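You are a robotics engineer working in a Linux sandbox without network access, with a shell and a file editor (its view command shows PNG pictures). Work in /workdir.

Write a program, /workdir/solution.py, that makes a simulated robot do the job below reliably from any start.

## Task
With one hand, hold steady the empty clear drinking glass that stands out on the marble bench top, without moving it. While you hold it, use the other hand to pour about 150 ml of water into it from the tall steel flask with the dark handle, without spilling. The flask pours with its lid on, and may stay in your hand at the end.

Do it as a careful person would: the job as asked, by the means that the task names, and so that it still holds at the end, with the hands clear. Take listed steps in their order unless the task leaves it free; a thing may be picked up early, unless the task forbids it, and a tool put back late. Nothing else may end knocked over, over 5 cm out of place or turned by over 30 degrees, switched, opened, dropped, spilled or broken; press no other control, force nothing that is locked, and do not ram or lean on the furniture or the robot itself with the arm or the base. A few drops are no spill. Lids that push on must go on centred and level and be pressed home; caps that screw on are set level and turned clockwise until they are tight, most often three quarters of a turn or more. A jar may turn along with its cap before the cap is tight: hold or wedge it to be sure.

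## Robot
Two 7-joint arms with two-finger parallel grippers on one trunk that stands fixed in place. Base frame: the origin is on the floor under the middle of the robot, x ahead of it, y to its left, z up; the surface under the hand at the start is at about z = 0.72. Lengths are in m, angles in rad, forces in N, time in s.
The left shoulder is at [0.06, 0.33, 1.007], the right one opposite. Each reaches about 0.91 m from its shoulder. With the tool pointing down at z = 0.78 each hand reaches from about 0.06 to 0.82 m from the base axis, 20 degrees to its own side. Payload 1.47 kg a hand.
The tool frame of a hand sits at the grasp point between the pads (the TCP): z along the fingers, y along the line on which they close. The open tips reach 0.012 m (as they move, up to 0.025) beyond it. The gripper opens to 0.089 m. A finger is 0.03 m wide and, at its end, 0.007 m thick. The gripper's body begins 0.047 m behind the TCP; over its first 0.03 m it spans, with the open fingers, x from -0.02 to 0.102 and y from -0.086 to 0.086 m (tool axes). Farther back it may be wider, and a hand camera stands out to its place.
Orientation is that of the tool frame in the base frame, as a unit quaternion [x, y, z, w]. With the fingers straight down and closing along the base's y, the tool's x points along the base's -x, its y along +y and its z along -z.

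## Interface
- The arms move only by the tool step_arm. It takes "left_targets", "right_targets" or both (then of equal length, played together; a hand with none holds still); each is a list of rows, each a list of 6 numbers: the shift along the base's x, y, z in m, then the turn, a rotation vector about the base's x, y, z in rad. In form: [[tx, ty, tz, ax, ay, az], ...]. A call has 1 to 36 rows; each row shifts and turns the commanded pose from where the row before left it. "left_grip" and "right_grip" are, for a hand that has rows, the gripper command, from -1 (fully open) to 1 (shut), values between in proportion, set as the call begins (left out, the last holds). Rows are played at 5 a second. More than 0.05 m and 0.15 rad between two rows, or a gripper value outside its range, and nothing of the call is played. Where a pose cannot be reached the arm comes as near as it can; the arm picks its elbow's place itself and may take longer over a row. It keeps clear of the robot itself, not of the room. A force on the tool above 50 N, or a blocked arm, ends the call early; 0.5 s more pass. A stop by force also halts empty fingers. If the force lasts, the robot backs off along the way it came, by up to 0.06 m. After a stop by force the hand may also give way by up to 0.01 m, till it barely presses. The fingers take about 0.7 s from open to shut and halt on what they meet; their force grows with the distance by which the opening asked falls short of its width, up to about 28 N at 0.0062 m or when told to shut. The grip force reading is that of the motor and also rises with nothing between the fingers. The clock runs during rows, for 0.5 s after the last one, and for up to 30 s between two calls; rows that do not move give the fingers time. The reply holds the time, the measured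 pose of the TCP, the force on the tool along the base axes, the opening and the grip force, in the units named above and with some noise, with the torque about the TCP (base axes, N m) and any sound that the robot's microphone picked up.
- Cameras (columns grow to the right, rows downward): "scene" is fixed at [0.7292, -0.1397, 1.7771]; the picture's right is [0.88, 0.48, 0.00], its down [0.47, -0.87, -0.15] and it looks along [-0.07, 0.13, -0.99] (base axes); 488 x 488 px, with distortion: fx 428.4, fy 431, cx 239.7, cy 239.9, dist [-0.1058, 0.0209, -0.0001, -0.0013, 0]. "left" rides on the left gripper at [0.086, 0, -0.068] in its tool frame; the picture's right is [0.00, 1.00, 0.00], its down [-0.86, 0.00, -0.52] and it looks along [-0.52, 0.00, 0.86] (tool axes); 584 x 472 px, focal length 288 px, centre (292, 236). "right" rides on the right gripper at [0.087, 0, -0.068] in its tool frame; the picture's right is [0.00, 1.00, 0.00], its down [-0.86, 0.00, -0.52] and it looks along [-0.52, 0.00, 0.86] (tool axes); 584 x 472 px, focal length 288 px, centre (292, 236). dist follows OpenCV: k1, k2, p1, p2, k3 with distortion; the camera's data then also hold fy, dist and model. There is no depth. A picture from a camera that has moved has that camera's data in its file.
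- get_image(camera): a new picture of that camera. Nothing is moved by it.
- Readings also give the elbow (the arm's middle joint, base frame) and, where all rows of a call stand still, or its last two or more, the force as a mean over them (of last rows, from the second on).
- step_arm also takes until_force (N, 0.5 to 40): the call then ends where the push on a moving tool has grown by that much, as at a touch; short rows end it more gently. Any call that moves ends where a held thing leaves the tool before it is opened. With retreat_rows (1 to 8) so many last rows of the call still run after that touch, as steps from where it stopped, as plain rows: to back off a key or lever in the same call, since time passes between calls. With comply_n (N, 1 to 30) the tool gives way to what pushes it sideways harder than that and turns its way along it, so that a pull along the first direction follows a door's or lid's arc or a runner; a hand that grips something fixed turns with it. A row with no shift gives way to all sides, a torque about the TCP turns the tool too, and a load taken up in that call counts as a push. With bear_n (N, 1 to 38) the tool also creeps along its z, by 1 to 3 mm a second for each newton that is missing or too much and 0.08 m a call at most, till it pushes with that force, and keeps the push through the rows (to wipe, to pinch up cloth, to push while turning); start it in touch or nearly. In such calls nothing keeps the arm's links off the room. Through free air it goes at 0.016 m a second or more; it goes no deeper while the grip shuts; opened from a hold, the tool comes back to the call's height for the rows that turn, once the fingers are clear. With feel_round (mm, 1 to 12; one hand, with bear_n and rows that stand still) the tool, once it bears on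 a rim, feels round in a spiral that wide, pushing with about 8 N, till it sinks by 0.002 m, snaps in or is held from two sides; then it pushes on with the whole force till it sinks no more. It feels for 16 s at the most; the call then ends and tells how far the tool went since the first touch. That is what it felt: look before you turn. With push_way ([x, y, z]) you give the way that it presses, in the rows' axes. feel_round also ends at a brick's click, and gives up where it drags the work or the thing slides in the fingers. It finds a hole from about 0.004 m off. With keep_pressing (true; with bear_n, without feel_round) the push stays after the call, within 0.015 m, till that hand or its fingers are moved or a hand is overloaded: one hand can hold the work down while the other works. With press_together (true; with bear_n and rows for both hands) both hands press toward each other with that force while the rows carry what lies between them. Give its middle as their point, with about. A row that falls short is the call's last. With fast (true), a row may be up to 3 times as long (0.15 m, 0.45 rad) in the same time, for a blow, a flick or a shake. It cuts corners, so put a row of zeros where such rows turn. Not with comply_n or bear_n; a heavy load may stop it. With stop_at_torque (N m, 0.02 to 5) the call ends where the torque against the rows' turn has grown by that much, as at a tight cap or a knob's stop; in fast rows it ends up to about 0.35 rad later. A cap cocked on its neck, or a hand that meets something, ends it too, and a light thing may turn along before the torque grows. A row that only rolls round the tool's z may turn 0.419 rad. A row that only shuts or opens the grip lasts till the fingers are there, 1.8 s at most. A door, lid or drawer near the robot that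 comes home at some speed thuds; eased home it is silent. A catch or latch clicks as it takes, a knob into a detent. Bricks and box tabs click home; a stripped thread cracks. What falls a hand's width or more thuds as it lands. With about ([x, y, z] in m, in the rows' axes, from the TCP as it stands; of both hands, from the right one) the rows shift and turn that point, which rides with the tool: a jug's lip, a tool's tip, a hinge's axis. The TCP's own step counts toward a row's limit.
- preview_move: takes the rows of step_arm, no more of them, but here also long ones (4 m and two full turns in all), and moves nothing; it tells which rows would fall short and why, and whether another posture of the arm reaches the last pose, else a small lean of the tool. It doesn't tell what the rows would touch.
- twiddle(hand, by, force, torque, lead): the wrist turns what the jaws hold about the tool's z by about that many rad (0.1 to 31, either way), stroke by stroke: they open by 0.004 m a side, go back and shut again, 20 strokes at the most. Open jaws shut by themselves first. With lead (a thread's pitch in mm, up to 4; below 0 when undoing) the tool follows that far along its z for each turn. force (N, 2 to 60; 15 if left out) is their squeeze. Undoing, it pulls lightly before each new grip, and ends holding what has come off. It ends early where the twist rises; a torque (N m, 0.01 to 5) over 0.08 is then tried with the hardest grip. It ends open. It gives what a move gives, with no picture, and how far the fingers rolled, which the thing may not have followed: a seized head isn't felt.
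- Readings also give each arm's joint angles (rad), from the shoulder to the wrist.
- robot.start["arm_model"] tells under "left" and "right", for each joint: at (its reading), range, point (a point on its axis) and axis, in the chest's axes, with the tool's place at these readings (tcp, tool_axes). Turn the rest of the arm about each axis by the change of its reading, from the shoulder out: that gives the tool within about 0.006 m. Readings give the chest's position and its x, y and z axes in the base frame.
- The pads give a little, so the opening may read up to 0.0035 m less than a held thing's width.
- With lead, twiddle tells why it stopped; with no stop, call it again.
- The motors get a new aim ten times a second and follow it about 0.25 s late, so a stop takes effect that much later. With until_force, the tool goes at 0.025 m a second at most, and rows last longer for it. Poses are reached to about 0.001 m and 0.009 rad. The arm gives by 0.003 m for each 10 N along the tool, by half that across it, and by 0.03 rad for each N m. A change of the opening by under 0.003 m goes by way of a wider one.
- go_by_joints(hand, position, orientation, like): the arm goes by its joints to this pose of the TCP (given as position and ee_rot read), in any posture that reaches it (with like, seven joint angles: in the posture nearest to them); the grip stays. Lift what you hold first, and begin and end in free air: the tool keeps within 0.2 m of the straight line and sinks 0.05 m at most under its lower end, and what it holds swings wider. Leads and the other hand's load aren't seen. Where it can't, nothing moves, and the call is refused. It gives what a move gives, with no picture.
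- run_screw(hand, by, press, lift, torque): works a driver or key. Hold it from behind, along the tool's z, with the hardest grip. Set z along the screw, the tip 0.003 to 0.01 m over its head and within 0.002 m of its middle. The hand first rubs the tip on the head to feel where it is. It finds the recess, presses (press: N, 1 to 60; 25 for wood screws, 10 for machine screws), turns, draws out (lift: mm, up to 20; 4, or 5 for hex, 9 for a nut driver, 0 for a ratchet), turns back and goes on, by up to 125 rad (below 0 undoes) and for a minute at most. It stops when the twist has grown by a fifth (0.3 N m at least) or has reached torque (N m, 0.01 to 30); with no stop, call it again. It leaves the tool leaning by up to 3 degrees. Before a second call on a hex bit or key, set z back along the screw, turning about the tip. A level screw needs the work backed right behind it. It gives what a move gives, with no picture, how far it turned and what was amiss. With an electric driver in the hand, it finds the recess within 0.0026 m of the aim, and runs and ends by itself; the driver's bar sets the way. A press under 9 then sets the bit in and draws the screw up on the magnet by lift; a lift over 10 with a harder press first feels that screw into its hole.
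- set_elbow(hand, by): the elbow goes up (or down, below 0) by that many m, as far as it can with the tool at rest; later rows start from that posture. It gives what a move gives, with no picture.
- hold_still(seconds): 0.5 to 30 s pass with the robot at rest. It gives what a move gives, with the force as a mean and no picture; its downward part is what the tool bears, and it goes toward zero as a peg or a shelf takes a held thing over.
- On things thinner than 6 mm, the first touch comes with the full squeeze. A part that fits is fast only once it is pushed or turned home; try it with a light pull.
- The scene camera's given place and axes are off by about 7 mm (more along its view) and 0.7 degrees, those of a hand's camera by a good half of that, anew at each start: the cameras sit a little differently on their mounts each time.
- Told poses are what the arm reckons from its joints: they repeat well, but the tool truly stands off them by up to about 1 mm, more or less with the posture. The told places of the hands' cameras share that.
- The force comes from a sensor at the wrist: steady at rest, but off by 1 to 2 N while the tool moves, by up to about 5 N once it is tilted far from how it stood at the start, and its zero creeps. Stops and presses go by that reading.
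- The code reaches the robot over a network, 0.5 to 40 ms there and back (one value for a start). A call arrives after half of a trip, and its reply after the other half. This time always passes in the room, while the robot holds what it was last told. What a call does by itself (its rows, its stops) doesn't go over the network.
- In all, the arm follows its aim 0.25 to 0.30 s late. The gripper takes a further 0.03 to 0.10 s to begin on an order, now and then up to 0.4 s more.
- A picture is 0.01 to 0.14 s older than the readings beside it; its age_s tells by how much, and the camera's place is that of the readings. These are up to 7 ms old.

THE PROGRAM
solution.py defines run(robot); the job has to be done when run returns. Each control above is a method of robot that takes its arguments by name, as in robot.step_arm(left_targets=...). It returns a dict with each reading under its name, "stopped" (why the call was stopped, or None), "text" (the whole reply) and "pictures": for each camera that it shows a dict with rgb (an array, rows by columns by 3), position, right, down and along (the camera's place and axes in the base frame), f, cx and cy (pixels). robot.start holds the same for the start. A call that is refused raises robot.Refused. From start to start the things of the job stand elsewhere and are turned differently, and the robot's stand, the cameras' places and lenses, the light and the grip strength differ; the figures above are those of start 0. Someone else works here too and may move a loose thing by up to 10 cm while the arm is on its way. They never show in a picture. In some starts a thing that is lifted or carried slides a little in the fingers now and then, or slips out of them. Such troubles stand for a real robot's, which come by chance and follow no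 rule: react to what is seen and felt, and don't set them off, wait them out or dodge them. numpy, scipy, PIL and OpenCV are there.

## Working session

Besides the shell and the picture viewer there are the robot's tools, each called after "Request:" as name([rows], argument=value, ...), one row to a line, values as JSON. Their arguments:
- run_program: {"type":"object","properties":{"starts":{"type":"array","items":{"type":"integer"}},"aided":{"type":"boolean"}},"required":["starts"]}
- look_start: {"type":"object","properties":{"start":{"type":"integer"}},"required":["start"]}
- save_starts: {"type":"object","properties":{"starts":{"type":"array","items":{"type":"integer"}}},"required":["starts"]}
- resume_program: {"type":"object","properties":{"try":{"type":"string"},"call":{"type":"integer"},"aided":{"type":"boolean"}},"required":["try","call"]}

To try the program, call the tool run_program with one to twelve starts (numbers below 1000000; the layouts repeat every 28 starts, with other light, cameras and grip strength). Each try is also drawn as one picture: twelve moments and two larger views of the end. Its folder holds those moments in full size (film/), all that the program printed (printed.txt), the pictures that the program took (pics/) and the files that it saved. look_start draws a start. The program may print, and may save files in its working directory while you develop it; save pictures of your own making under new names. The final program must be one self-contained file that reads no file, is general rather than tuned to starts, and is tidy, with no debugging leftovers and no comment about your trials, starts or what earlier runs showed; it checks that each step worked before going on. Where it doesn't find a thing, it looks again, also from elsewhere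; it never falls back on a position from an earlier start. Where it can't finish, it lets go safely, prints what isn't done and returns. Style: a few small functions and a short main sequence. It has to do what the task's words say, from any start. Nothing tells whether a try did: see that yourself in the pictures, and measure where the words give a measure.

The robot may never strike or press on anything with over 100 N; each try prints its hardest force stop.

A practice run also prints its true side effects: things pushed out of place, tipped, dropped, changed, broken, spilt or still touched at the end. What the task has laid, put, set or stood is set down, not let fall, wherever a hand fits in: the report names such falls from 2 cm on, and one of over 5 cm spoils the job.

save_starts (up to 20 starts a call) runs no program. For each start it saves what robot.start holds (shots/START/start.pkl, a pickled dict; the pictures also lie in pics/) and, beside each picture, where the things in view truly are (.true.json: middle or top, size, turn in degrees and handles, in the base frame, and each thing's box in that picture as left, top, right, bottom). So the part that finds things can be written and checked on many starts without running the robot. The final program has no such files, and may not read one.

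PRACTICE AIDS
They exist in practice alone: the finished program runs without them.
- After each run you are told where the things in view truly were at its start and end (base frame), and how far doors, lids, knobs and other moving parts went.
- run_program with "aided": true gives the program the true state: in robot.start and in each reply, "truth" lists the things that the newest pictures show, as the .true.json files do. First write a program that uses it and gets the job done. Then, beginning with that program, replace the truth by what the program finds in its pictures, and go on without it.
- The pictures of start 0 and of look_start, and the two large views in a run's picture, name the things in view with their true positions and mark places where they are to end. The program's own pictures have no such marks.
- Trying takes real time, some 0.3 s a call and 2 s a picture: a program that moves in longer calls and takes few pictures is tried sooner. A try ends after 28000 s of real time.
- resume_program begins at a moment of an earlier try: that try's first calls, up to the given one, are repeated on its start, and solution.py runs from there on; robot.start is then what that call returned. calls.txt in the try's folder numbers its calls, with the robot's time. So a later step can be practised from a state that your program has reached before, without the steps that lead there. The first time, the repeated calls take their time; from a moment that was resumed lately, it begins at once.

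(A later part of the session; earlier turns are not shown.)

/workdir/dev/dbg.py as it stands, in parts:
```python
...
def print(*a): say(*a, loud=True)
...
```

```bash
cd /workdir/dev && cat p4_see.py dbg.py
```

```text
# ---------------------------------------------------------------- pictures

def blurred(image, sigma):
    return cv2.GaussianBlur(image, (0, 0), sigma)


def sampled(image, pixels):
    return cv2.remap(image, pixels.astype(np.float32), None, cv2.INTER_LINEAR)


class View:
    """A picture, its camera, and the strength and direction of the edges in it."""

    def __init__(self, picture, correction=np.eye(4)):
        axes = np.column_stack([picture["right"], picture["down"], picture["along"]])
        self.pose = frame(axes, picture["position"]) @ correction
        self.focal = np.array([picture["f"], picture.get("fy", picture["f"])])
        self.centre = np.array([picture["cx"], picture["cy"]]) - 0.5
        self.dist = picture.get("dist", np.zeros(5))
        self.shade = blurred(np.log(np.asarray(picture["rgb"], np.float32) + 12), 0.8)
        down, right = np.gradient(self.shade, axis=(0, 1))
        strength = np.sqrt((right ** 2 + down ** 2).sum(2)) + 1e-6
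        doubled = np.dstack([(right ** 2 - down ** 2).sum(2), (2 * right * down).sum(2)])
        self.edges = doubled / (strength * (blurred(strength, 4) + 0.02))[..., None]

    def project(self, points):
        local = (points - self.pose[:3, 3]) @ self.pose[:3, :3]
        x, y = np.moveaxis(local[..., :2] / local[..., 2:].clip(0.01), -1, 0).clip(-1.5, 1.5)
        k1, k2, p1, p2, k3 = self.dist
        r = x * x + y * y
        radial = 1 + r * (k1 + r * (k2 + r * k3))
        return self.centre + self.focal * np.stack([x * radial + 2 * p1 * x * y + p2 * (r + 2 * x * x),
                                                    y * radial + 2 * p2 * x * y + p1 * (r + 2 * y * y)], -1)

    def eye(self, thing):
        return placed(np.linalg.inv(thing), self.pose[:3, 3])

    def shows(self, points):
        pixels = self.project(points)
        return ((pixels > 2) & (pixels < np.array(self.shade.shape[1::-1]) - 3)).all(-1)

    def ignore(self, balls):
        """Wipe the edges that belong to these things."""
        for ball in balls:
            depth = (ball[:3] - self.pose[:3, 3]) @ self.pose[:3, 2]
            if depth > 2 * ball[3]:
                cv2.circle(self.edges, self.project(ball[:3]).astype(int).tolist(), int(self.focal[0] * ball[3] / depth), 0, -1)

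    def matches(self, outlines, edges):
        """How well each outline (m, n, 2, 3) runs along the edges: about 1 if it does, 0 if not."""
        pixels = self.project(outlines)
        x, y = np.moveaxis(pixels[:, :, 1] - pixels[:, :, 0], -1, 0)
        found, length = sampled(edges, pixels.mean(2)), np.hypot(x, y) + 1e-6
        return ((found[..., 0] * (y * y - x * x) - found[..., 1] * 2 * x * y) / length).sum(1) / length.sum(1)


def fit(view, outline, pose, spans, pivot=np.zeros(3)):
    """The pose near the given one in which the outline best matches the picture, and that match.

    `spans` bounds the shift along and the turn about each of the outline's own axes.
    """
    chance, spans = np.random.default_rng(0), np.asarray(spans, float)
    moves = chance.uniform(-spans, spans, (3000, 6))
    for sigma in (4, 3, 2.2, 1.6, 1.2, 1, 0.8, 0.8):
        R = Rotation.from_rotvec(moves[:, 3:]).as_matrix()
        origins, R = placed(pose, moves[:, :3] + pivot - R @ pivot), pose[:3, :3] @ R
        edges = blurred(view.edges, sigma)
        matches = np.concatenate([view.matches(outline @ R[k:k + 250, None].swapaxes(2, 3) + origins[k:k + 250, None, None], edges)
                                  for k in range(0, len(moves), 250)])
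        best = np.argsort(0.08 * ((moves / (spans + 1e-9)) ** 2).sum(1) - matches)[:30]
        parent, ahead, behind = moves[chance.choice(best, (3, 470))]
        children = parent + 0.5 * (ahead - behind) + chance.normal(0, 0.004 * sigma * spans, parent.shape)
        moves = np.vstack([moves[best], children.clip(-spans, spans)])
    return frame(R[best[0]], origins[best[0]]), matches[best[0]]


def locate(view, outline_from, pose, spans, pivot=np.zeros(3)):
    """Fit a thing's outline widely, then closely with the edges that it shows where it was found."""
    for part in (1, 0.2):
        outline = outline_from(view.eye(pose))
        outline = outline[view.shows(placed(pose, outline[:, 0]))]
        if len(outline) < 30:
            return pose, 0.0
        pose, match = fit(view, outline, pose, part * np.array(spans), pivot)
    return pose, match


# ---------------------------------------------------------------- outlines

def pieces(corners, length):
    """A line through the corners as short pieces (n, 2, 3)."""
    corners = np.asarray(corners, float)
    points = np.vstack([np.linspace(a, b, int(np.linalg.norm(b - a) / length) + 1, endpoint=False)
                        for a, b in zip(corners, corners[1:])] + [corners[-1]])
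    return np.stack([points[:-1], points[1:]], 1)


def ring(radius, z, count):
    return pieces([radius * heading(angle) + z * UP for angle in np.linspace(0, 2 * np.pi, count + 1)], radius)


def sides(eye, low, high):
    """The edges that a cone between two rings (radius, z) shows to the eye."""
    grazing = (low[0] + (high[0] - low[0]) * (eye[2] - low[1]) / (high[1] - low[1])) / np.hypot(*eye[:2])
    return [pieces([radius * heading(np.arctan2(eye[1], eye[0]) + side * np.arccos(grazing)) + z * UP for radius, z in (low, high)], 0.004)
            for side in (-1, 1) if grazing < 1]


PAD = np.vstack([pieces(line, 0.0007) for line in (
    [(0.015, 0.046, 0.0108), (0.015, 0.0515, 0.0108), (0.015, 0.0515, -0.005)],
    [(0.015, 0.0525, -0.007), (0.015, 0.0525, -0.025)],
    [(0.012, 0.0445, 0.0113), (-0.0148, 0.0445, 0.0113), (-0.0148, 0.0445, -0.024)])])
OPEN_FINGERS = np.vstack([PAD, PAD * (1, -1, 1)])
HANDLE = np.vstack([pieces([(x, 0, z) for x, z in line], 0.003) for line in (
    [(0.06, 0.282), (0.093, 0.278), (0.099, 0.274), (0.103, 0.265), (0.105, 0.2), (0.105, 0.153), (0.101, 0.1495), (0.06, 0.151)],
    [(0.061, 0.159), (0.097, 0.159), (0.0965, 0.2), (0.094, 0.2635), (0.061, 0.2675), (0.061, 0.159)])])
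LID = np.vstack([ring(LID_RADIUS, LID_TOP, 36), ring(0.033, LID_TOP, 12)])
RIM = ring(RIM_RADIUS - 0.001, GLASS_HEIGHT, 48)


def glass_outline(eye):
    return np.vstack([RIM, ring(FOOT_RADIUS - 0.001, GLASS_FLOOR, 24), *sides(eye, (FOOT_RADIUS, 0), (RIM_RADIUS, GLASS_HEIGHT))])


def flask_outline(eye):
    """The edges of the flask that can be seen from a point in its own frame."""
    faces_eye = np.cross(HANDLE[:, 1] - HANDLE[:, 0], eye - HANDLE[:, 0])[:, 1] < 0
    handle = HANDLE + np.where(faces_eye, -0.0105, 0.0125)[:, None, None] * (0, np.sign(eye[1]), 0)
    outline = np.vstack([handle, *(ring(LID_RADIUS, z, 72) for z in (LID_TOP, 0.2925, 0.2365)),
                         *sides(eye, (BODY_RADIUS, 0.12), (LID_RADIUS, LID_TOP))])
    x, y, z = np.moveaxis(outline[:, :1] + unit(eye - outline[:, :1]) * np.arange(0.004, 0.17, 0.003)[:, None], -1, 0)
    body = (np.hypot(x, y) < BODY_RADIUS - 0.001) & (z < LID_TOP - 0.001)
    loop = (np.abs(y) < 0.01) & (x > 0) & (x < 0.102) & (z > 0.152) & (z < 0.276) & ((x < 0.06) | (x > 0.098) | (z > 0.269))
    return outline[~(body | loop).any(1)]


# ---------------------------------------------------------------- finding things

def camera_correction(picture, tool):
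    """How far a hand's camera sits off its told place, judged by the outline of the open fingers."""
    view = View(picture)
    seen, match = fit(view, OPEN_FINGERS, tool, [0.016, 0.01, 0.02, 0, 0, 0])
    return np.linalg.inv(view.pose) @ tool @ np.linalg.inv(seen) @ view.pose if match > 1.2 else np.eye(4)


def likely_spots(view, outline, z):
    """The spots on the bench at which an outline that is alike from all sides matches best."""
    spots = np.stack(np.meshgrid(np.arange(0.3, 0.98, 0.004), np.arange(-0.55, 0.33, 0.004), z), -1)[:, :, 0]
    edges = blurred(view.edges, 1.5)
    matches = np.array([view.matches(outline + row[:, None, None], edges) for row in spots])
    peaks = matches == ndimage.maximum_filter(matches, 9)
    return spots[peaks][np.argsort(-matches[peaks])[:3]]


def handle_yaw(view, spot):
    """The heading in which the dark handle and spout stand out from a flask at this spot."""
    dark = [(x, y, 0.275) for x in (0.08, 0.088, 0.096) for y in (-0.006, 0, 0.006)] + [(-0.067, y, 0.288) for y in (-0.006, 0, 0.006)]
    beside = [(x, y, 0.278) for x, y in ((0.09, -0.022), (0.09, 0.022), (0.115, 0))]
    yaws, grey = np.arange(-180, 180, 3) * DEG, view.shade.mean(2)
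    dark, beside = (sampled(grey - grey.mean(), view.project(np.array([placed(standing(*spot[:2], yaw), points) for yaw in yaws]))).mean(1)
                    for points in (dark, beside))
    return yaws[np.argmax(0.5 * beside - dark)]


def search_flask(view):
    return max((locate(view, flask_outline, standing(*spot[:2], handle_yaw(view, spot)), [0.006, 0.006, 0, 0, 0, 0.35])
                for spot in likely_spots(view, LID, BENCH_Z)), key=lambda found: found[1])


def search_glass(view):
    return max((locate(view, glass_outline, frame(np.eye(3), spot), [0.004, 0.004, 0, 0, 0, 0])
                for spot in likely_spots(view, RIM, TRAY_Z)), key=lambda found: found[1])


def slide_of(view, tool, grasp):
    """How far the flask has slid down in the fingers, and how well it matches the picture there."""
    flask, bar = tool @ np.linalg.inv(grasp), np.array([BAR_X, 0, grasp[2, 3]])
    seen, match = locate(view, flask_outline, backed(flask, 0.025), [0.003, 0.016, 0.036, 0.2, 0.06, 0.03], bar + 0.025 * UP)
    return placed(np.linalg.inv(seen) @ flask, bar)[2] - bar[2], match


class Gauge:
    """Reads the water in the glass by the height up to which it looks unlike a first picture."""

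    HEIGHTS = np.arange(GLASS_FLOOR, 0.105, 0.0005)
    RADII = FOOT_RADIUS - GLASS_WALL + (RIM_RADIUS - FOOT_RADIUS) * HEIGHTS / GLASS_HEIGHT
    MILLILITRES = 1e6 * np.cumsum(np.pi * RADII ** 2 * 0.0005)

    def __init__(self, view, glass, filled):
        self.first, self.filled, eye = view.shade, filled, view.eye(glass)
        # The upper border of the water is its far edge below the eye and its near edge above it.
        arc = np.array([heading(np.arctan2(eye[1], eye[0]) + angle) for angle in np.linspace(-0.7, 0.7, 50)])
        borders = np.array([np.copysign(radius, z - eye[2]) * arc + z * UP for radius, z in zip(self.RADII, self.HEIGHTS)])
        self.pixels = view.project(placed(glass, borders[self.MILLILITRES > filled]))

    def millilitres(self, view):
        shade = view.shade - np.median(view.shade - self.first, axis=(0, 1))
        darkest, brightest = (spread(self.first, np.ones((3, 3))) for spread in (cv2.erode, cv2.dilate))
        unlike = np.maximum(darkest - shade, shade - brightest).clip(0).mean(2)
        wet = (np.median(sampled(unlike, self.pixels), axis=1) / 0.035 - 1).clip(-0.7, 1)
        return np.r_[self.filled, self.MILLILITRES[self.MILLILITRES > self.filled]][np.argmax(np.r_[0, np.cumsum(wet)])]


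# ================================================================ development wrapper
import pickle, time, builtins, traceback
np.set_printoptions(precision=3, suppress=True, linewidth=200)
VERBOSE, LOG, STATE = [], [], {}
def fs(F): return 'None' if F is None else f'({F[0,3]:.3f},{F[1,3]:.3f},{F[2,3]:.3f},y{yaw_of(F)/DEG:.0f},t{tilt_of(F)/DEG:.1f})'
def say(*a, loud=False):
    line = f"[{STATE['job'].readings['clock']:.0f}] " * ('job' in STATE) + ' '.join(map(str, a)); VERBOSE.append(line)
    if loud: builtins.print(line[:200])
def print(*a): say(*a, loud=True)
def wrap(owner, name, after):
    old = owner[name] if isinstance(owner, dict) else getattr(owner, name)
    def new(*a, **k):
        t = time.time(); r = old(*a, **k); after(r, time.time() - t, *a, **k); return r
    if isinstance(owner, dict): owner[name] = new
    else: setattr(owner, name, new)
def _pl(p):
    if not p: return 'None'
    return f'{type(p).__name__} {p.hand} {p.ease:.2f} ' + (f'way {p.station.way/DEG:.0f}' if isinstance(p, Fetch) else f'{fs(p.target)} sweep {p.sweep/DEG:.0f}')
def _call(r, t, self, control, **k):
    text = self.readings['text']
    odd = [l for l in text.split('\n') if not l.startswith(('left_', 'right_', 'clock', 'chest', 'truth'))]
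    if not r or any(w in text for w in ('sound', 'leant', 'slid', 'slip', 'out of reach')):
        expected = 'as much as was asked' in text and self.hold is not None
        say('!!', control, (self.readings['stopped'] or '')[:90], [o[:120] for o in odd[1:4] if not o.startswith('stop')], loud=not expected)
G_ = globals()
wrap(Job, '__init__', lambda r, t, self, robot: (STATE.update(job=self), say('corr', [h.correction[:3, 3] * 1000 for h in self.hands.values()])))
wrap(Rig, 'call', _call)
wrap(G_, 'locate', lambda r, t, *a, **k: STATE.update(match=r[1]))
wrap(Thing, 'spot', lambda r, t, self, *a: say('spot', self.name, r, fs(self.pose), loud=not r))
wrap(Thing, 'confirm', lambda r, t, self, view, stop: say('confirm', self.name, stop, r, fs(self.pose), f"m{STATE['match']:.2f}", loud=not r))
wrap(G_, 'slide_of', lambda r, t, *a: say(f'slide {r[0]*1000:.1f} m{r[1]:.2f} w', STATE['job'].hold.hand.reading('width'), loud=r[0] > 0.007 and abs(STATE['job'].hold.taken[2, 3] + r[0] - STATE['job'].hold.grasp[2, 3]) > 0.004))
wrap(G_, 'choose_plan', lambda r, t, *a: say('plan', _pl(r), f'{t:.0f}s'))
wrap(G_, 'plan_onward', lambda r, t, *a: say('  on', _pl(r)))
wrap(G_, 'holds_up', lambda r, t, a, b: say('  holds up', r, _pl(a), 'was', _pl(b)))
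wrap(G_, 'free_way', lambda r, t, job, st: say('free way', r and round(r / DEG), 'planned', round(st.way / DEG), loud=r != st.way))
wrap(Hand, 'can_follow', lambda r, t, *a: r or say('preview refused', loud=True))
wrap(G_, 'stand_flask', lambda r, t, job, p: say('stood', _pl(p)))
wrap(G_, 'close_in', lambda r, t, job, h, th, g: r or say('backed out', th.name, th.lost, loud=True))
wrap(Hand, 'travel', lambda r, t, self, goal, things: say('travel', self.name, r, f'off {np.abs(self.arm.posture - goal).max():.2f}', loud=not r))
wrap(Hand, 'open_to', lambda r, t, self, o: say('open_to', self.name, o, r, self.reading('grip_force'), self.reading('wrist_force')))
wrap(Hand, 'grams', lambda r, t, self: STATE.update(grams=r, g0=STATE.get('g0', r)))
def _move(r, t, self, poses, *a, **k):
    d, w = difference(poses[-1], self.pose())
    q = self.arm.posture; margin = np.minimum(q - self.arm.low, self.arm.high - q)
    agility = self.arm.solve(q[None], self.pose(), 0)[2][0]
    odd = [l[:200] for l in self.rig.readings['text'].split('\n') if not l.startswith(('left_', 'right_', 'clock', 'chest', 'truth', 'stops so'))]
    say('   move', self.name, r, 'miss', np.round(d * 1000), np.round(w / DEG, 1), 'q', np.round(q, 2), f'stop {margin.argmin()}:{margin.min():.2f} agil {agility:.3f}', *(odd if np.linalg.norm(d) > 0.008 and not self.rig.readings['stopped'] else []))
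    if not self.rig.readings['stopped']: STATE['worst'] = max(STATE.get('worst', 0), np.linalg.norm(d))
wrap(Hand, 'move', _move)
wrap(Gauge, 'millilitres', lambda r, t, *a: say(f"tilt {tilt_of(STATE['job'].flask.pose)/DEG:.2f} seen {r:.0f} weighed {STATE['g0'] - STATE['grams']:.0f}"))
_run = run
def run(robot):
    try:
        _run(robot)
        if 'g0' in STATE: builtins.print(f"weighed {STATE['g0'] - STATE['grams']:.0f}; worst miss {STATE['worst']*1000:.0f}; plans:", ' '.join(l.split()[2] + l.split()[3][0] + l.split()[4] for l in VERBOSE if '] plan ' in l))
    except Exception:
        say(traceback.format_exc()); raise
    finally:
        open('verbose.txt', 'w').write('\n'.join(VERBOSE))
```

```bash
cd /workdir && ls runs | tail -20; ls runs/018_start62; cat runs/018_start62/calls.txt | head -40; cat runs/018_start62/verbose.txt | cut -c1-220 | head -60
```

```text
013_start46
013_start47
013_start48
014_start0
014_start1
015_start0
016_start0
017_start0
018_start56
018_start57
018_start58
018_start59
018_start60
018_start61
018_start62
018_start63
018_start64
018_start65
018_start66
018_start67
calls.txt
film
film.png
pics
printed.txt
solution.py
verbose.txt
1 3.5 s go_by_joints
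2 5.2 s go_by_joints
3 5.3 s get_image
4 10.5 s get_image
5 17.4 s go_by_joints
6 19.8 s go_by_joints
7 19.8 s get_image
8 22.9 s step_arm
9 27.4 s step_arm
10 27.4 s get_image
11 33.4 s step_arm
12 33.4 s get_image
13 38.2 s step_arm
14 38.2 s get_image
15 40.6 s step_arm
16 45.0 s step_arm
17 45.0 s get_image
18 49.3 s step_arm
19 49.3 s get_image
20 52.4 s step_arm
21 56.1 s step_arm
22 57.5 s step_arm
23 60.5 s step_arm
24 64.5 s go_by_joints
25 66.7 s go_by_joints
26 68.8 s go_by_joints
27 68.8 s get_image
28 73.2 s go_by_joints
29 77.2 s go_by_joints
30 77.2 s get_image
31 86.0 s go_by_joints
32 86.0 s get_image
33 95.0 s go_by_joints
34 95.0 s get_image
35 100.7 s go_by_joints
36 103.6 s go_by_joints
37 106.0 s go_by_joints
38 108.4 s go_by_joints
39 108.5 s get_image
40 117.3 s go_by_joints
[0] corr [array([-4.114, -0.413,  3.776]), array([1.025, 4.791, 1.824])]
[4] travel left True off 0.00
[5] travel right True off 0.00
[5] spot flask True (0.633,-0.189,0.720,y115,t0.0)
[5] spot glass True (0.640,0.072,0.724,y-0,t0.0)
[5] plan Shift right 0.77 (0.500,-0.280,0.720,y165,t0.0) sweep 50 2s
[20] travel right True off 0.01
[20] confirm flask 0 True (0.633,-0.180,0.720,y114,t0.0) m1.21
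[20]   on Shift right 0.71 (0.500,-0.280,0.720,y165,t0.0) sweep 51
[20]   holds up True Shift right 0.71 (0.500,-0.280,0.720,y165,t0.0) sweep 51 was Shift right 0.77 (0.500,-0.280,0.720,y165,t0.0) sweep 50
[23] open_to right 0.034 0.0336 0.1 [-0.4  0.6  0.4]
[27]    move right True miss [-1.  0. -0.] [-0.1 -0.1 -0.1] q [ 2.09 -1.1  -1.09  2.87  0.78 -1.35 -1.28] stop 3:0.29 agil 0.076
[27] confirm flask 1 True (0.632,-0.179,0.720,y115,t0.0) m1.52
[33]    move right True miss [-1. -1. -1.] [-0.  -0.   0.3] q [ 2.3  -1.13 -1.59  2.75  0.36 -1.35 -1.2 ] stop 5:0.31 agil 0.089
[33] confirm flask 2 True (0.632,-0.179,0.720,y115,t0.0) m1.40
[38]    move right True miss [-1. -0.  0.] [-0.  -0.   0.3] q [ 2.46 -1.17 -1.72  2.49  0.29 -1.25 -1.22] stop 5:0.41 agil 0.110
[38] confirm flask 3 True (0.632,-0.179,0.720,y114,t0.0) m1.08
[41] open_to right 0 0.0101 28.0 [ 0.4 -1.8  0.2]
[45]    move right True miss [-1.  0. -1.] [-0.2 -0.1 -0.1] q [ 2.09 -1.13 -1.36  2.48  0.57 -0.89 -1.12] stop 3:0.68 agil 0.092
[45] slide 4.8 m0.70 w 0.0101
[49]    move right True miss [-2.  0.  0.] [-0.6  0.1  0.2] q [ 1.24 -1.03 -1.4   2.3   0.36  1.   -1.33] stop 3:0.86 agil 0.125
[49] slide 3.5 m0.77 w 0.0101
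[52] !! step_arm stopped in row 9 (right hand): the force on the tool changed by as much as was asked; the  []
[52]    move right False miss [-1. -0. 76.] [ 0.  -0.1  0.5] q [ 1.26 -1.05 -1.46  2.32  0.35  0.97 -1.38] stop 3:0.84 agil 0.126
[56]    move right True miss [ 0.  0. -1.] [ 0.2  0.2 -0.3] q [ 0.89 -1.19 -1.35  2.74  0.24  0.79 -1.68] stop 3:0.42 agil 0.133
[58] open_to right 0.034 0.0339 0.1 [-2.1  0.9 -2.4]
[60]    move right True miss [ 0.  0. -2.] [-0.1  0.7 -0.4] q [ 0.71 -1.19 -1.13  2.3   0.29  1.36 -1.45] stop 1:0.83 agil 0.138
[60] stood Shift right 0.71 (0.500,-0.280,0.720,y165,t0.0) sweep 51
[60] plan Fetch right 0.58 way 75 0s
[69] travel right True off 0.02
[69] confirm flask 0 False (0.500,-0.280,0.720,y165,t0.0) m0.19
[77] travel right True off 0.01
[77] spot flask False (0.500,-0.280,0.720,y165,t0.0)
[86] travel left True off 1.95
[86] spot flask False (0.500,-0.280,0.720,y165,t0.0)
[95] travel right True off 2.13
[95] spot flask False (0.500,-0.280,0.720,y165,t0.0)
[95] Trouble: the flask is not to be seen.
[104] travel left True off 0.02
[108] travel right True off 0.01
[108] spot flask False (0.500,-0.280,0.720,y165,t0.0)
[117] travel left True off 1.96
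[117] spot flask False (0.500,-0.280,0.720,y165,t0.0)
[125] travel right True off 2.15
[125] spot flask False (0.500,-0.280,0.720,y165,t0.0)
[125] Trouble: the flask is not to be seen.
[135] travel left True off 0.01
[140] travel right True off 0.01
[140] spot flask False (0.500,-0.280,0.720,y165,t0.0)
[149] travel left True off 2.29
[149] spot flask False (0.500,-0.280,0.720,y165,t0.0)
[157] travel right True off 2.42
[157] spot flask False (0.500,-0.280,0.720,y165,t0.0)
[157] Trouble: the flask is not to be seen.
[167] travel left True off 0.02
[172] travel right True off 0.01
[172] spot flask False (0.500,-0.280,0.720,y165,t0.0)
[184] travel left True off 1.06
[184] spot flask False (0.500,-0.280,0.720,y165,t0.0)
[193] travel right True off 2.04
```

```bash
cd /workdir && for s in 57 66 56 63; do echo == $s; grep -v '   move' runs/018_start$s/verbose.txt | cut -c1-160 | head -50; done
```

```text
== 57
[0] corr [array([-1.547,  3.755,  4.415]), array([-1.837,  4.077, -2.736])]
[3] travel left True off 0.01
[5] travel right True off 0.01
[5] spot flask True (0.614,-0.194,0.720,y30,t0.0)
[5] spot glass True (0.735,0.038,0.724,y-0,t0.0)
[5] plan Shift left 0.94 (0.500,-0.200,0.720,y-15,t0.0) sweep -45 1s
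[18] travel left True off 0.07
[18] confirm flask 0 True (0.615,-0.193,0.720,y30,t0.0) m1.16
[18]   on Shift left 0.94 (0.500,-0.200,0.720,y-15,t0.0) sweep -45
[18]   holds up True Shift left 0.94 (0.500,-0.200,0.720,y-15,t0.0) sweep -45 was Shift left 0.94 (0.500,-0.200,0.720,y-15,t0.0) sweep -45
[21] open_to left 0.034 0.0339 0.1 [ 0.   0.2 -0.1]
[27] confirm flask 1 True (0.616,-0.193,0.720,y31,t0.0) m1.41
[32] confirm flask 2 True (0.616,-0.193,0.720,y31,t0.0) m1.23
[37] confirm flask 3 True (0.616,-0.193,0.720,y31,t0.0) m1.07
[39] open_to left 0 0.0099 20.8 [2.4 1.9 0.3]
[43] slide 2.7 m1.12 w 0.0112
[47] slide 3.2 m1.12 w 0.0099
[52] !! step_arm stopped in row 19 (left hand): the force on the tool changed by as much as was asked; the  []
[57] open_to left 0.034 0.0339 0.0 [0.2 0.3 0.4]
[61] stood Shift left 0.94 (0.500,-0.200,0.720,y-15,t0.0) sweep -45
[61] plan Fetch right 0.67 way 120 1s
[66] travel left True off 0.02
[68] travel right True off 0.58
[68] confirm flask 0 True (0.498,-0.207,0.720,y-15,t0.0) m1.18
[68]   on None
[68]   holds up False None was Fetch right 0.67 way 120
[68] plan Fetch right 0.81 way 120 0s
[78] travel right True off 0.22
[78] confirm flask 0 True (0.496,-0.205,0.720,y-14,t0.0) m1.16
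[78]   on None
[78]   holds up False None was Fetch right 0.81 way 120
[78] plan Fetch right 0.82 way 120 0s
[81] travel right True off 0.52
[81] confirm flask 0 True (0.497,-0.206,0.720,y-15,t0.0) m1.19
[81]   on None
[81]   holds up False None was Fetch right 0.82 way 120
[81] plan Shift right 0.75 (0.500,-0.120,0.720,y-15,t0.0) sweep -0 6s
[86] travel right True off 0.00
[86] confirm flask 0 True (0.497,-0.206,0.720,y-15,t0.0) m1.18
[86]   on Shift right 1.00 (0.500,-0.120,0.720,y-15,t0.0) sweep -0
[86]   holds up True Shift right 1.00 (0.500,-0.120,0.720,y-15,t0.0) sweep -0 was Shift right 0.75 (0.500,-0.120,0.720,y-15,t0.0) sweep -0
[90] open_to right 0.034 0.0336 0.1 [ 1.   0.8 -1.6]
[95] confirm flask 1 True (0.498,-0.207,0.720,y-16,t0.0) m1.52
[101] confirm flask 2 True (0.497,-0.207,0.720,y-15,t0.0) m1.15
[106] confirm flask 3 True (0.497,-0.207,0.720,y-15,t0.0) m1.11
[108] open_to right 0 0.0099 21.6 [ 2.   0.1 -1.4]
[112] slide 1.3 m1.17 w 0.0112
[115] slide 1.3 m1.17 w 0.0109
[120] !! step_arm stopped in row 18 (right hand): the force on the tool changed by as much as was asked; the []
[126] open_to right 0.034 0.0339 0.1 [ 1.1  0.7 -1.4]
== 66
[0] corr [array([2.019, 3.721, 6.327]), array([-0.775, -3.225,  2.414])]
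[3] travel left True off 0.01
[5] travel right True off 0.01
[5] spot flask True (0.560,-0.321,0.720,y43,t0.0)
[5] spot glass True (0.547,0.085,0.724,y-0,t0.0)
[5] plan Shift left 0.89 (0.500,-0.200,0.720,y-15,t0.0) sweep -58 2s
[17] travel left True off 0.02
[17] confirm flask 0 True (0.558,-0.325,0.720,y43,t0.0) m1.17
[17]   on Shift left 0.71 (0.500,-0.200,0.720,y-15,t0.0) sweep -58
[17]   holds up True Shift left 0.71 (0.500,-0.200,0.720,y-15,t0.0) sweep -58 was Shift left 0.89 (0.500,-0.200,0.720,y-15,t0.0) sweep -58
[20] open_to left 0.034 0.0337 0.0 [-1.4  2.6 -0.2]
[24] confirm flask 1 True (0.558,-0.326,0.720,y44,t0.0) m1.37
[30] confirm flask 2 True (0.557,-0.326,0.720,y44,t0.0) m1.18
[35] confirm flask 3 True (0.556,-0.326,0.720,y44,t0.0) m0.80
[38] open_to left 0 0.0099 22.3 [-3.2  1.1 -0.3]
[42] slide 0.6 m0.94 w 0.0103
[48] slide -0.2 m1.23 w 0.0099
[54] !! step_arm stopped in row 19 (left hand): the force on the tool changed by as much as was asked; the  []
[59] open_to left 0.034 0.0341 0.0 [ 1.   3.  -0.2]
[62] stood Shift left 0.71 (0.500,-0.200,0.720,y-15,t0.0) sweep -58
[62] plan Fetch right 0.82 way 120 0s
[68] travel left True off 0.02
[70] travel right True off 0.39
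[70] confirm flask 0 True (0.501,-0.201,0.720,y-14,t0.0) m1.10
[70]   on None
[70]   holds up False None was Fetch right 0.82 way 120
[70] plan Fetch right 0.78 way 120 0s
[80] travel right True off 0.27
[80] confirm flask 0 True (0.501,-0.202,0.720,y-14,t0.0) m1.05
[80]   on None
[80]   holds up False None was Fetch right 0.78 way 120
[80] plan Fetch right 0.57 way 120 0s
[82] travel right True off 0.67
[82] confirm flask 0 True (0.501,-0.201,0.720,y-14,t0.0) m1.10
[82]   on None
[82]   holds up False None was Fetch right 0.57 way 120
[82] plan Shift right 0.93 (0.420,-0.120,0.720,y-15,t0.0) sweep -1 3s
[87] travel right True off 0.01
[87] confirm flask 0 True (0.501,-0.202,0.720,y-14,t0.0) m1.31
[87]   on Shift right 0.78 (0.420,-0.120,0.720,y-15,t0.0) sweep -1
[87]   holds up True Shift right 0.78 (0.420,-0.120,0.720,y-15,t0.0) sweep -1 was Shift right 0.93 (0.420,-0.120,0.720,y-15,t0.0) sweep -1
[90] open_to right 0.034 0.0337 0.1 [ 2.3 -0.2 -0.2]
[95] confirm flask 1 True (0.500,-0.201,0.720,y-14,t0.0) m1.55
[100] confirm flask 2 True (0.500,-0.201,0.720,y-14,t0.0) m1.47
[105] confirm flask 3 True (0.500,-0.201,0.720,y-14,t0.0) m0.99
[107] open_to right 0 0.0099 21.6 [ 0.6  0.3 -0.2]
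[111] slide -0.8 m1.05 w 0.0108
[114] slide 2.0 m0.69 w 0.0099
[121] !! step_arm stopped in row 19 (right hand): the force on the tool changed by as much as was asked; the []
[126] open_to right 0.034 0.0341 0.1 [ 2.3 -0.1  0.2]
== 56
[0] corr [array([ 4.779,  2.829, -4.445]), array([ 2.909,  0.104, -8.035])]
[4] travel left True off 0.01
[6] travel right True off 0.01
[6] spot flask True (0.756,-0.151,0.720,y-106,t0.0)
[6] spot glass True (0.857,0.085,0.724,y-0,t0.0)
[6] plan Fetch right 0.85 way 90 0s
[22] travel right True off 3.12
[22] confirm flask 0 True (0.758,-0.157,0.720,y-107,t0.0) m1.03
[22]   on Fetch right 0.44 way 90
[22]   holds up True Fetch right 0.44 way 90 was Fetch right 0.85 way 90
[25] open_to right 0.034 0.0335 0.1 [-3.   3.3  3.8]
[32] confirm flask 1 True (0.756,-0.156,0.720,y-107,t0.0) m1.19
[37] confirm flask 2 True (0.757,-0.156,0.720,y-107,t0.0) m1.15
[41] confirm flask 3 True (0.757,-0.156,0.720,y-108,t0.0) m1.01
[44] open_to right 0 0.01 22.3 [-2.5  4.4  4. ]
[47] slide 2.3 m0.88 w 0.0132
[47] Trouble: the flask has slipped in the fingers.
[47] slide 2.8 m0.93 w 0.0132
[51] slide 2.5 m0.86 w 0.0124
[56] !! step_arm stopped in row 18 (right hand): the force on the tool changed by as much as was asked; the []
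[61] open_to right 0.034 0.0343 0.1 [-3.1  3.3  4.2]
[66] stood Shift right 1.00 (0.757,-0.156,0.720,y-108,t0.0) sweep 0
[66] plan Fetch right 0.72 way 90 0s
[73] travel right True off 0.56
[73] confirm flask 0 True (0.766,-0.162,0.720,y-109,t0.0) m0.95
[73]   on Fetch right 0.80 way 90
[73]   holds up True Fetch right 0.80 way 90 was Fetch right 0.72 way 90
[76] open_to right 0.034 0.0343 0.0 [-2.9  3.4  3.8]
[83] confirm flask 1 True (0.765,-0.162,0.720,y-109,t0.0) m1.21
[88] confirm flask 2 True (0.764,-0.161,0.720,y-109,t0.0) m1.19
[93] confirm flask 3 True (0.766,-0.162,0.720,y-110,t0.0) m1.05
[95] open_to right 0 0.01 22.4 [-2.6  4.6  4. ]
[99] slide 0.1 m0.88 w 0.0132
[99] Trouble: the flask has slipped in the fingers.
[99] slide -0.3 m0.92 w 0.0132
[102] slide 0.3 m0.96 w 0.0119
[107] !! step_arm stopped in row 17 (right hand): the force on the tool changed by as much as was asked; the []
[113] open_to right 0.034 0.034 0.0 [-3.   3.3  4. ]
[117] stood Shift right 0.43 (0.766,-0.162,0.720,y-110,t0.0) sweep 0
[117] plan Fetch right 0.84 way 90 0s
[118] travel right True off 0.13
[118] confirm flask 0 True (0.773,-0.166,0.720,y-110,t0.0) m0.91
[118]   on Fetch right 0.83 way 90
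[118]   holds up True Fetch right 0.83 way 90 was Fetch right 0.84 way 90
[121] open_to right 0.034 0.034 0.1 [-3.   3.3  4. ]
[128] confirm flask 1 True (0.770,-0.165,0.720,y-110,t0.0) m1.15
[133] confirm flask 2 True (0.771,-0.165,0.720,y-109,t0.0) m1.16
[137] confirm flask 3 True (0.773,-0.166,0.720,y-109,t0.0) m0.96
[139] open_to right 0 0.01 21.8 [-2.5  4.4  3.9]
[144] slide 0.7 m0.85 w 0.0127
== 63
[0] corr [array([-0.924, -1.133,  2.914]), array([-2.666, -1.023, -2.978])]
[4] travel left True off 0.01
[6] travel right True off 0.01
[6] spot flask True (0.678,-0.239,0.720,y-70,t0.0)
[6] spot glass True (0.739,0.066,0.724,y-0,t0.0)
[6] plan Fetch right 0.82 way 120 0s
[20] travel right True off 0.03
[20] confirm flask 0 True (0.676,-0.230,0.720,y-72,t0.0) m1.06
[20]   on Fetch right 0.86 way 120
[20]   holds up True Fetch right 0.86 way 120 was Fetch right 0.82 way 120
[23] open_to right 0.034 0.0344 0.1 [ 1.3 -0.7 -2.5]
[30] confirm flask 1 True (0.675,-0.231,0.720,y-73,t0.0) m1.26
[36] confirm flask 2 True (0.676,-0.231,0.720,y-73,t0.0) m1.26
[40] confirm flask 3 True (0.677,-0.230,0.720,y-72,t0.0) m1.13
[42] open_to right 0 0.0101 26.8 [ 0.8 -0.1 -2.6]
[47] slide 0.7 m1.09 w 0.0104
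[47] spot glass True (0.739,0.066,0.724,y-0,t0.0)
[54] slide 47.6 m1.05 w 0.0101
[54] Trouble: the flask has slipped in the fingers.
[54] slide 48.2 m1.05 w 0.0101
[59] slide 47.1 m1.07 w 0.0101
[64] !! step_arm stopped in row 20 (right hand): the force on the tool changed by as much as was asked; the []
[70] open_to right 0.034 0.0337 0.0 [ 1.3 -0.6 -2.4]
[74] stood Shift right 1.00 (0.677,-0.230,0.720,y-72,t0.0) sweep -12
[74] plan Fetch right 0.87 way 120 0s
[75] travel right True off 0.00
[75] confirm flask 0 True (0.685,-0.225,0.720,y-74,t0.0) m1.05
[75]   on Fetch right 0.87 way 120
[75]   holds up True Fetch right 0.87 way 120 was Fetch right 0.87 way 120
[77] open_to right 0.034 0.0337 0.1 [ 1.2 -0.8 -2.9]
[84] confirm flask 1 True (0.683,-0.227,0.720,y-75,t0.0) m1.34
[90] confirm flask 2 True (0.684,-0.226,0.720,y-75,t0.0) m1.24
[94] confirm flask 3 True (0.685,-0.227,0.720,y-76,t0.0) m1.17
[96] open_to right 0 0.0101 26.6 [ 0.2 -1.3 -2.6]
[100] slide 47.7 m1.07 w 0.0101
[100] Trouble: the flask has slipped in the fingers.
[100] slide 50.1 m0.90 w 0.0101
[104] slide 47.6 m1.02 w 0.0101
[109] !! step_arm stopped in row 18 (right hand): the force on the tool changed by as much as was asked; the []
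[115] open_to right 0.034 0.0337 0.1 [ 1.2 -1.2 -2.6]
[118] stood Shift right 0.95 (0.685,-0.227,0.720,y-76,t0.0) sweep 0
[118] plan Fetch right 0.90 way 120 0s
[119] travel right True off 0.02
[119] confirm flask 0 True (0.689,-0.221,0.720,y-76,t0.0) m1.03
[119]   on Fetch right 0.90 way 120
[119]   holds up True Fetch right 0.90 way 120 was Fetch right 0.90 way 120
[122] open_to right 0.034 0.0337 0.1 [ 1.3 -1.2 -2.3]
[129] confirm flask 1 True (0.688,-0.223,0.720,y-77,t0.0) m1.32
[134] confirm flask 2 True (0.689,-0.223,0.720,y-77,t0.0) m1.24
[138] confirm flask 3 True (0.690,-0.223,0.720,y-78,t0.0) m1.11
```

```bash
cd /workdir && for s in 56 57 58 59 60 61 62 63 64 65 66 67; do echo "== $s: $(grep 'open_to right 0 ' runs/018_start$s/verbose.txt | awk '{print $6}' | tr '\n' ' ')"; grep -E 'slide|open_to (left|right) 0 |tilt ' runs/018_start$s/verbose.txt | awk '/slide/{printf "%s/%s/%s ", $3, substr($4,2), substr($6,4)} /open_to/{printf "\n  G%s ", substr($3,1,1)} /tilt/{printf "T%d ", $3}'; echo; done
```

```text
== 56: 22.3 22.4 21.8 

  Gr 2.3/0.88/132 2.8/0.93/132 2.5/0.86/124 
  Gr 0.1/0.88/132 -0.3/0.92/132 0.3/0.96/119 
  Gr 0.7/0.85/127 5.0/0.73/1 5.2/0.68/1 5.8/0.81/1 5.5/0.78/1 T73 5.7/0.74/1 T75 5.8/0.74/1 T76 6.0/0.73/1 T78 5.8/0.77/1 T79 6.0/0.76/1 T81 5.8/0.75/1 T82 6.0/0.80/1 T84 6.1/0.83/1 T84 6.2/0.84/1 T85 5.9/0.84/1 T85 6.2/0.90/1 T85 6.2/0.82/1 T85 6.2/0.86/1 T85 T72 1.2/0.90/1 0.7/1.04/108 
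== 57: 21.6 20.9 20.1 21.1 20.9 21.3 21.2 

  Gl 2.7/1.12/112 3.2/1.12/099 
  Gr 1.3/1.17/112 1.3/1.17/109 
  Gr 3.2/0.75/134 2.7/0.73/134 1.9/0.89/131 
  Gr 2.3/0.82/134 1.7/0.75/134 2.0/0.90/131 
  Gr 6.9/0.47/134 2.6/0.87/134 2.6/0.81/131 
  Gr 2.4/0.78/141 2.4/0.81/141 1.7/0.98/131 
  Gr 2.6/0.86/141 2.7/0.86/141 2.3/0.95/131 
  Gr 2.5/0.82/134 2.4/0.85/134 2.0/0.90/131 
== 58: 28.4 

  Gr 2.3/0.95/101 5.0/0.69/101 4.9/0.72/101 4.7/0.67/101 5.5/0.67/101 T73 5.3/0.68/101 T75 4.9/0.67/101 T76 4.5/0.69/101 T78 4.8/0.67/101 T79 4.5/0.70/101 T81 4.4/0.67/101 T82 5.2/0.72/101 T82 5.0/0.73/101 T84 4.8/0.66/101 T84 5.5/0.74/101 T84 4.5/0.63/101 T85 4.7/0.73/101 T85 5.5/0.73/101 T85 T72 5.2/0.72/101 2.4/0.90/101 
== 59: 27.8 

  Gr 3.2/0.89/099 2.3/0.97/099 3.9/0.85/099 2.7/1.07/099 4.1/0.86/099 T73 2.8/1.08/099 T75 4.2/0.90/099 T76 4.4/0.85/099 T78 2.9/1.02/099 T79 4.9/0.83/099 T81 3.1/1.08/099 T82 2.8/1.07/099 T84 4.4/0.91/099 T84 4.4/0.89/099 T84 2.9/1.01/099 T84 3.1/1.00/099 T85 3.2/1.06/099 T85 3.2/1.07/099 T85 3.2/1.07/099 T85 T72 2.8/0.99/099 2.1/1.07/099 
== 60: 27.9 

  Gr 4.2/1.04/1 4.0/1.07/1 8.8/1.03/1 12.8/1.02/1 11.6/0.98/1 T73 13.3/0.98/1 T75 11.7/1.08/1 T76 11.6/1.06/1 T78 11.8/1.04/1 T79 11.8/1.04/1 T81 14.4/1.00/1 T81 14.3/1.00/1 T82 14.4/1.01/1 T82 14.5/0.99/1 T84 14.0/1.00/1 T85 14.4/0.98/1 T85 14.5/0.98/1 T85 14.4/0.99/1 T85 14.3/0.98/1 T85 T72 18.9/1.00/1 20.9/0.93/1 
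== 61: 27.5 27.6 

  Gl -1.3/1.01/1 -1.3/1.07/1 
  Gr 0.5/1.08/1 5.2/0.93/1 
  Gr 2.9/1.19/104 2.9/1.12/1 3.5/1.09/1 3.5/1.11/1 3.9/1.19/1 T73 4.4/1.18/1 T75 4.0/1.18/1 T76 4.1/1.17/1 T78 4.3/1.07/1 T79 3.9/0.98/1 T81 4.2/1.04/1 T82 4.1/0.97/1 T82 4.1/0.98/1 T84 4.0/0.97/1 T84 4.2/0.97/1 T84 4.2/0.96/1 T84 4.1/0.96/1 T85 4.2/1.00/1 T85 4.2/1.00/1 T85 4.3/0.99/1 T85 4.2/0.99/1 T85 T72 3.3/1.08/1 3.1/1.21/1 
== 62: 28.0 

  Gr 4.8/0.70/101 3.5/0.77/101 
== 63: 26.8 26.6 26.6 26.6 26.8 

  Gr 0.7/1.09/104 47.6/1.05/101 48.2/1.05/101 47.1/1.07/101 
  Gr 47.7/1.07/101 50.1/0.90/101 47.6/1.02/101 
  Gr 21.9/1.16/101 21.7/1.15/101 22.0/1.16/101 
  Gr 29.6/1.19/101 30.0/1.10/101 29.8/1.10/101 
  Gr 1.4/1.00/104 6.1/0.96/101 6.1/0.95/101 6.2/1.00/101 6.5/0.99/101 T73 7.0/0.94/101 T75 6.2/0.99/101 T76 8.0/0.91/101 T78 7.0/1.10/101 T79 8.5/1.03/101 T81 6.4/1.02/101 T82 6.4/1.02/101 T84 7.0/0.99/101 T84 7.0/0.99/101 T84 7.0/0.99/101 T84 7.1/0.99/101 T85 6.8/1.00/101 T85 7.0/1.02/101 T85 6.9/1.00/101 T85 T72 12.5/0.92/101 12.5/1.03/101 
== 64: 27.9 27.0 

  Gr 0.4/1.11/101 1.9/1.14/101 
  Gr 3.8/1.23/101 2.7/1.12/101 2.7/1.13/101 2.7/1.10/101 2.9/0.96/101 T73 2.8/0.99/101 T75 3.2/0.96/101 T76 2.9/1.03/101 T78 3.2/0.98/101 T79 2.9/0.96/101 T81 10.1/0.96/101 T82 10.2/0.86/101 T82 10.4/0.85/101 T84 10.0/0.90/101 T85 5.8/0.98/101 T85 T72 6.7/1.06/101 5.5/1.20/101 
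== 65: 27.6 28.0 27.9 

  Gr -1.2/0.83/1 15.8/0.90/1 
  Gr -1.2/1.03/1 -1.8/1.05/1 
  Gr -1.3/1.06/1 0.5/1.00/1 0.5/0.94/1 10.7/0.95/1 9.1/1.04/1 T73 8.9/1.05/1 T75 9.1/1.05/1 T76 9.5/0.92/1 T78 9.0/0.92/1 T79 9.1/1.00/1 T81 9.2/0.96/1 T82 10.1/0.91/1 T84 10.2/0.89/1 T84 9.1/0.93/1 T84 9.2/0.93/1 T85 10.2/0.90/1 T85 9.8/0.87/1 T85 10.4/0.87/1 T85 10.0/0.91/1 T85 10.2/0.91/1 T85 T72 15.4/0.92/1 16.0/1.04/1 
== 66: 21.6 22.0 21.9 22.1 21.9 21.9 21.9 

  Gl 0.6/0.94/103 -0.2/1.23/099 
  Gr -0.8/1.05/108 2.0/0.69/099 
  Gr 2.6/0.68/136 3.6/0.76/136 3.0/0.82/128 
  Gr 3.0/0.69/136 3.0/0.68/136 7.8/0.66/128 
  Gr 2.4/0.77/132 3.6/0.76/132 3.5/0.77/128 
  Gr 2.3/0.68/136 2.5/0.68/136 2.4/0.81/128 
  Gr 3.6/0.69/136 8.4/0.54/136 2.8/0.81/128 
  Gr 5.6/0.48/141 5.7/0.47/141 1.2/0.90/128 
== 67: 27.4 

  Gl -1.6/1.09/101 -1.6/1.09/101 
  Gr 4.6/1.18/101 3.8/0.96/101 3.8/0.93/101 3.9/1.00/101 3.9/1.01/101 T73 4.5/0.97/101 T75 4.1/1.03/101 T76 4.5/0.95/101 T78 4.1/0.95/101 T79 4.2/0.91/101 T81 4.4/0.89/101 T82 4.5/0.90/101 T82 4.6/0.89/101 T82 4.2/0.90/101 T84 4.8/0.90/101 T85 4.2/0.97/101 T85 4.2/0.98/101 T85 4.0/0.97/101 T85 4.3/0.95/101 T85 T72 3.9/0.92/101 4.1/1.17/101 
```

```bash
cd /workdir && cp solution.py dev/last_dev_solution.py && cat > solution.py <<'EOF'
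def run(robot):
    def show(r, tag):
        print(tag, r['stopped'], r['right_position'], r['right_wrist_force'], r.get('right_mean force'), r['right_moment'], r['right_width'])
    show(robot.start, 'start')
    for k in range(4):
        r = robot.step_arm(right_targets=[[0,0,-0.00364,0,0,0]]*27, until_force=4)
        show(r, 'down')
        if k == 0: print(r['text'][:900])
        r = robot.hold_still(seconds=1.0); show(r, 'still')
        if r['right_mean force'][2] > -4: break
EOF
grep -n "move right" runs/018_start62/verbose.txt | head -8 | cut -c1-200
```

```text
12:[27]    move right True miss [-1.  0. -0.] [-0.1 -0.1 -0.1] q [ 2.09 -1.1  -1.09  2.87  0.78 -1.35 -1.28] stop 3:0.29 agil 0.076
14:[33]    move right True miss [-1. -1. -1.] [-0.  -0.   0.3] q [ 2.3  -1.13 -1.59  2.75  0.36 -1.35 -1.2 ] stop 5:0.31 agil 0.089
16:[38]    move right True miss [-1. -0.  0.] [-0.  -0.   0.3] q [ 2.46 -1.17 -1.72  2.49  0.29 -1.25 -1.22] stop 5:0.41 agil 0.110
19:[45]    move right True miss [-1.  0. -1.] [-0.2 -0.1 -0.1] q [ 2.09 -1.13 -1.36  2.48  0.57 -0.89 -1.12] stop 3:0.68 agil 0.092
21:[49]    move right True miss [-2.  0.  0.] [-0.6  0.1  0.2] q [ 1.24 -1.03 -1.4   2.3   0.36  1.   -1.33] stop 3:0.86 agil 0.125
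24:[52]    move right False miss [-1. -0. 76.] [ 0.  -0.1  0.5] q [ 1.26 -1.05 -1.46  2.32  0.35  0.97 -1.38] stop 3:0.84 agil 0.126
25:[56]    move right True miss [ 0.  0. -1.] [ 0.2  0.2 -0.3] q [ 0.89 -1.19 -1.35  2.74  0.24  0.79 -1.68] stop 3:0.42 agil 0.133
27:[60]    move right True miss [ 0.  0. -2.] [-0.1  0.7 -0.4] q [ 0.71 -1.19 -1.13  2.3   0.29  1.36 -1.45] stop 1:0.83 agil 0.138
```

Request:
resume_program(try="018_start62", call=19)

```text
start 62: the program ran to its end; ended at 63 s after 8 calls; force stops 0; side effects: flask is still touched; picture: runs/019_start62/film.png
truly, at the start (base frame, m): drinking glass middle [0.643, 0.081, 0.79], turned -90.0 degrees; steel flask middle [0.628, -0.168, 0.866], turned 114.0 degrees; flask lid middle [0.634, -0.182, 1.012], turned 114.0 degrees
truly, at the end (base frame, m): drinking glass middle [0.643, 0.081, 0.79], turned -90.0 degrees; steel flask middle [0.537, -0.287, 0.88], turned 166.0 degrees; flask lid middle [0.597, -0.304, 1.013], turned 166.0 degrees; right dressing table drawer middle [0.682, 0.79, 0.946], slid to 0.0 (shut 0.0, open 0.28)
truly, parts that move: right dressing table drawer slides from 0 (shut) to 280 (open) mm: 0 at the start, 0 to 0 on the way, 0 at the end
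start None [0.4831, -0.2945, 1.0528] [-1.3, 1.1, -12.2] None [0.07, 0.46, -0.21] 0.0101
down stopped in row 9 (right hand): the force on the tool changed by as much as was asked; the commanded pose now lies on the row's line, as far along as the tool got [0.484, -0.2942, 1.0264] [-1.2, 0.2, -13.0] None [0.03, 0.54, -0.16] 0.0101
clock: 51.7
left_position: [0.3472, 0.5506, 1.0995]
left_ee_rot: [-0.57, 0.822, 0.001, -0.002]
left_wrist_force: [-0.2, 0.0, 0.3]
left_moment: [0.01, -0.03, 0.0]
left_width: 0.0888
left_grip_force: 0.0
left_joint angles: [0.005, -0.454, -0.501, 2.033, -0.215, 1.517, -2.368]
left_elbow: [-0.0272, 0.356, 1.29]
right_position: [0.484, -0.2942, 1.0264]
right_ee_rot: [0.684, 0.395, 0.388, -0.475]
right_wrist_force: [-1.2, 0.2, -13.0]
right_moment: [0.03, 0.54, -0.16]
right_width: 0.0101
right_grip_force: 28.2
right_joint angles: [1.258, -1.044, -1.459, 2.321, 0.349, 0.97, -1.375]
right_elbow: [0.0331, -0.5839, 1.1591]
right joints allow a turn about the tool's z of: [4.887, -2.443]
chest position: [0.0002, -0.0001, 1.0071]
chest axes: [[1.0, 0.0, -0.0002], [0.0, 1.0, 0.0001], [0.0002, -0.0001, 1.0]]
stopped in row 9 (right hand): the force on the tool changed by as much as was asked; the comm
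still None [0.4832, -0.2947, 1.0264] [-1.2, 0.5, -13.1] [-1.18, 0.5, -12.99] [0.04, 0.54, -0.17] 0.0101
down stopped in row 13 (right hand): the force on the tool changed by as much as was asked; the commanded pose now lies on the row's line, as far along as the tool got [0.4831, -0.2945, 0.989] [-1.4, 0.5, -11.0] None [0.17, 0.47, -0.14] 0.0101
still None [0.4831, -0.2945, 0.989] [-1.7, 0.7, -11.1] [-1.67, 0.76, -10.87] [0.15, 0.47, -0.18] 0.0101
down stopped in row 2 (right hand): the force on the tool changed by as much as was asked; the commanded pose now lies on the row's line, as far along as the tool got [0.4828, -0.2948, 0.9889] [-1.3, 1.2, -10.1] None [0.14, 0.45, -0.14] 0.0101
still None [0.4828, -0.2948, 0.9889] [-1.6, 0.9, -10.8] [-1.55, 1.03, -10.52] [0.13, 0.45, -0.18] 0.0101
down stopped in row 2 (right hand): the force on the tool changed by as much as was asked; the commanded pose now lies on the row's line, as far along as the tool got [0.4826, -0.295, 0.9889] [-1.6, 0.8, -10.1] None [0.16, 0.42, -0.17] 0.0101
still None [0.4826, -0.2946, 0.9889] [-1.1, 0.7, -10.9] [-1.37, 0.66, -10.64] [0.12, 0.43, -0.13] 0.0101
```

```bash
cd /workdir && cp dev/last_dev_solution.py solution.py; ls runs/018_start58/pics | head -30; cat runs/018_start58/pics/$(ls runs/018_start58/pics | grep json | sed -n 8p); grep -n get_image runs/018_start58/calls.txt | head -12; ls dev
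```

```text
000_left.json
000_left.png
000_right.json
000_right.png
000_scene.json
000_scene.png
004_scene.json
004_scene.png
005_scene.json
005_scene.png
009_right.json
009_right.png
013_right.json
013_right.png
016_right.json
016_right.png
018_right.json
018_right.png
022_right.json
022_right.png
023_scene.json
023_scene.png
026_right.json
026_right.png
035_left.json
035_left.png
038_left.json
038_left.png
040_left.json
040_left.png
{"position": [0.604, -0.0893, 1.0049], "right": [-0.8535, -0.5212, -0.0013], "down": [-0.2671, 0.4395, -0.8576], "along": [0.4476, -0.7316, -0.5143], "f": 287.9, "cx": 292.0, "cy": 236.0, "age_s": 0.099}3:3 5.8 s get_image
4:4 9.8 s get_image
7:7 19.1 s get_image
10:10 29.2 s get_image
12:12 34.7 s get_image
14:14 39.2 s get_image
17:17 45.8 s get_image
18:18 46.6 s get_image
20:20 52.5 s get_image
27:27 71.7 s get_image
29:29 77.2 s get_image
31:31 80.8 s get_image
a1.py
b0.py
base.py
bot0.py
c1.py
cam.py
data.py
dbg.py
dump.py
e1.py
e2.py
e3.py
e4.py
e5.py
e6.py
e7.py
f1.py
f10.py
f11.py
f12.py
f13.py
f2.py
f3.py
f4.py
f5.py
f6.py
f7.py
f8.py
f9.py
g1.py
k1.py
kin.py
last_dev_solution.py
lib.py
list.py
m.png
mk.sh
mont.py
o0.txt
o1.txt
old
p1_geom.py
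p2_plan.py
p3_hand.py
p4_see.py
p5_job.py
prep.py
r1.py
r2.py
r3.py
s1.py
s2.py
s3.py
s4.py
s5.py
sheet0.png
sheet1.png
t1.py
t10.py
t11.py
t12.py
t13.py
t14.py
t15.py
t16.py
t2.py
t3.py
t4.py
t5.py
t6.py
t7.py
t8.py
t9.py
```

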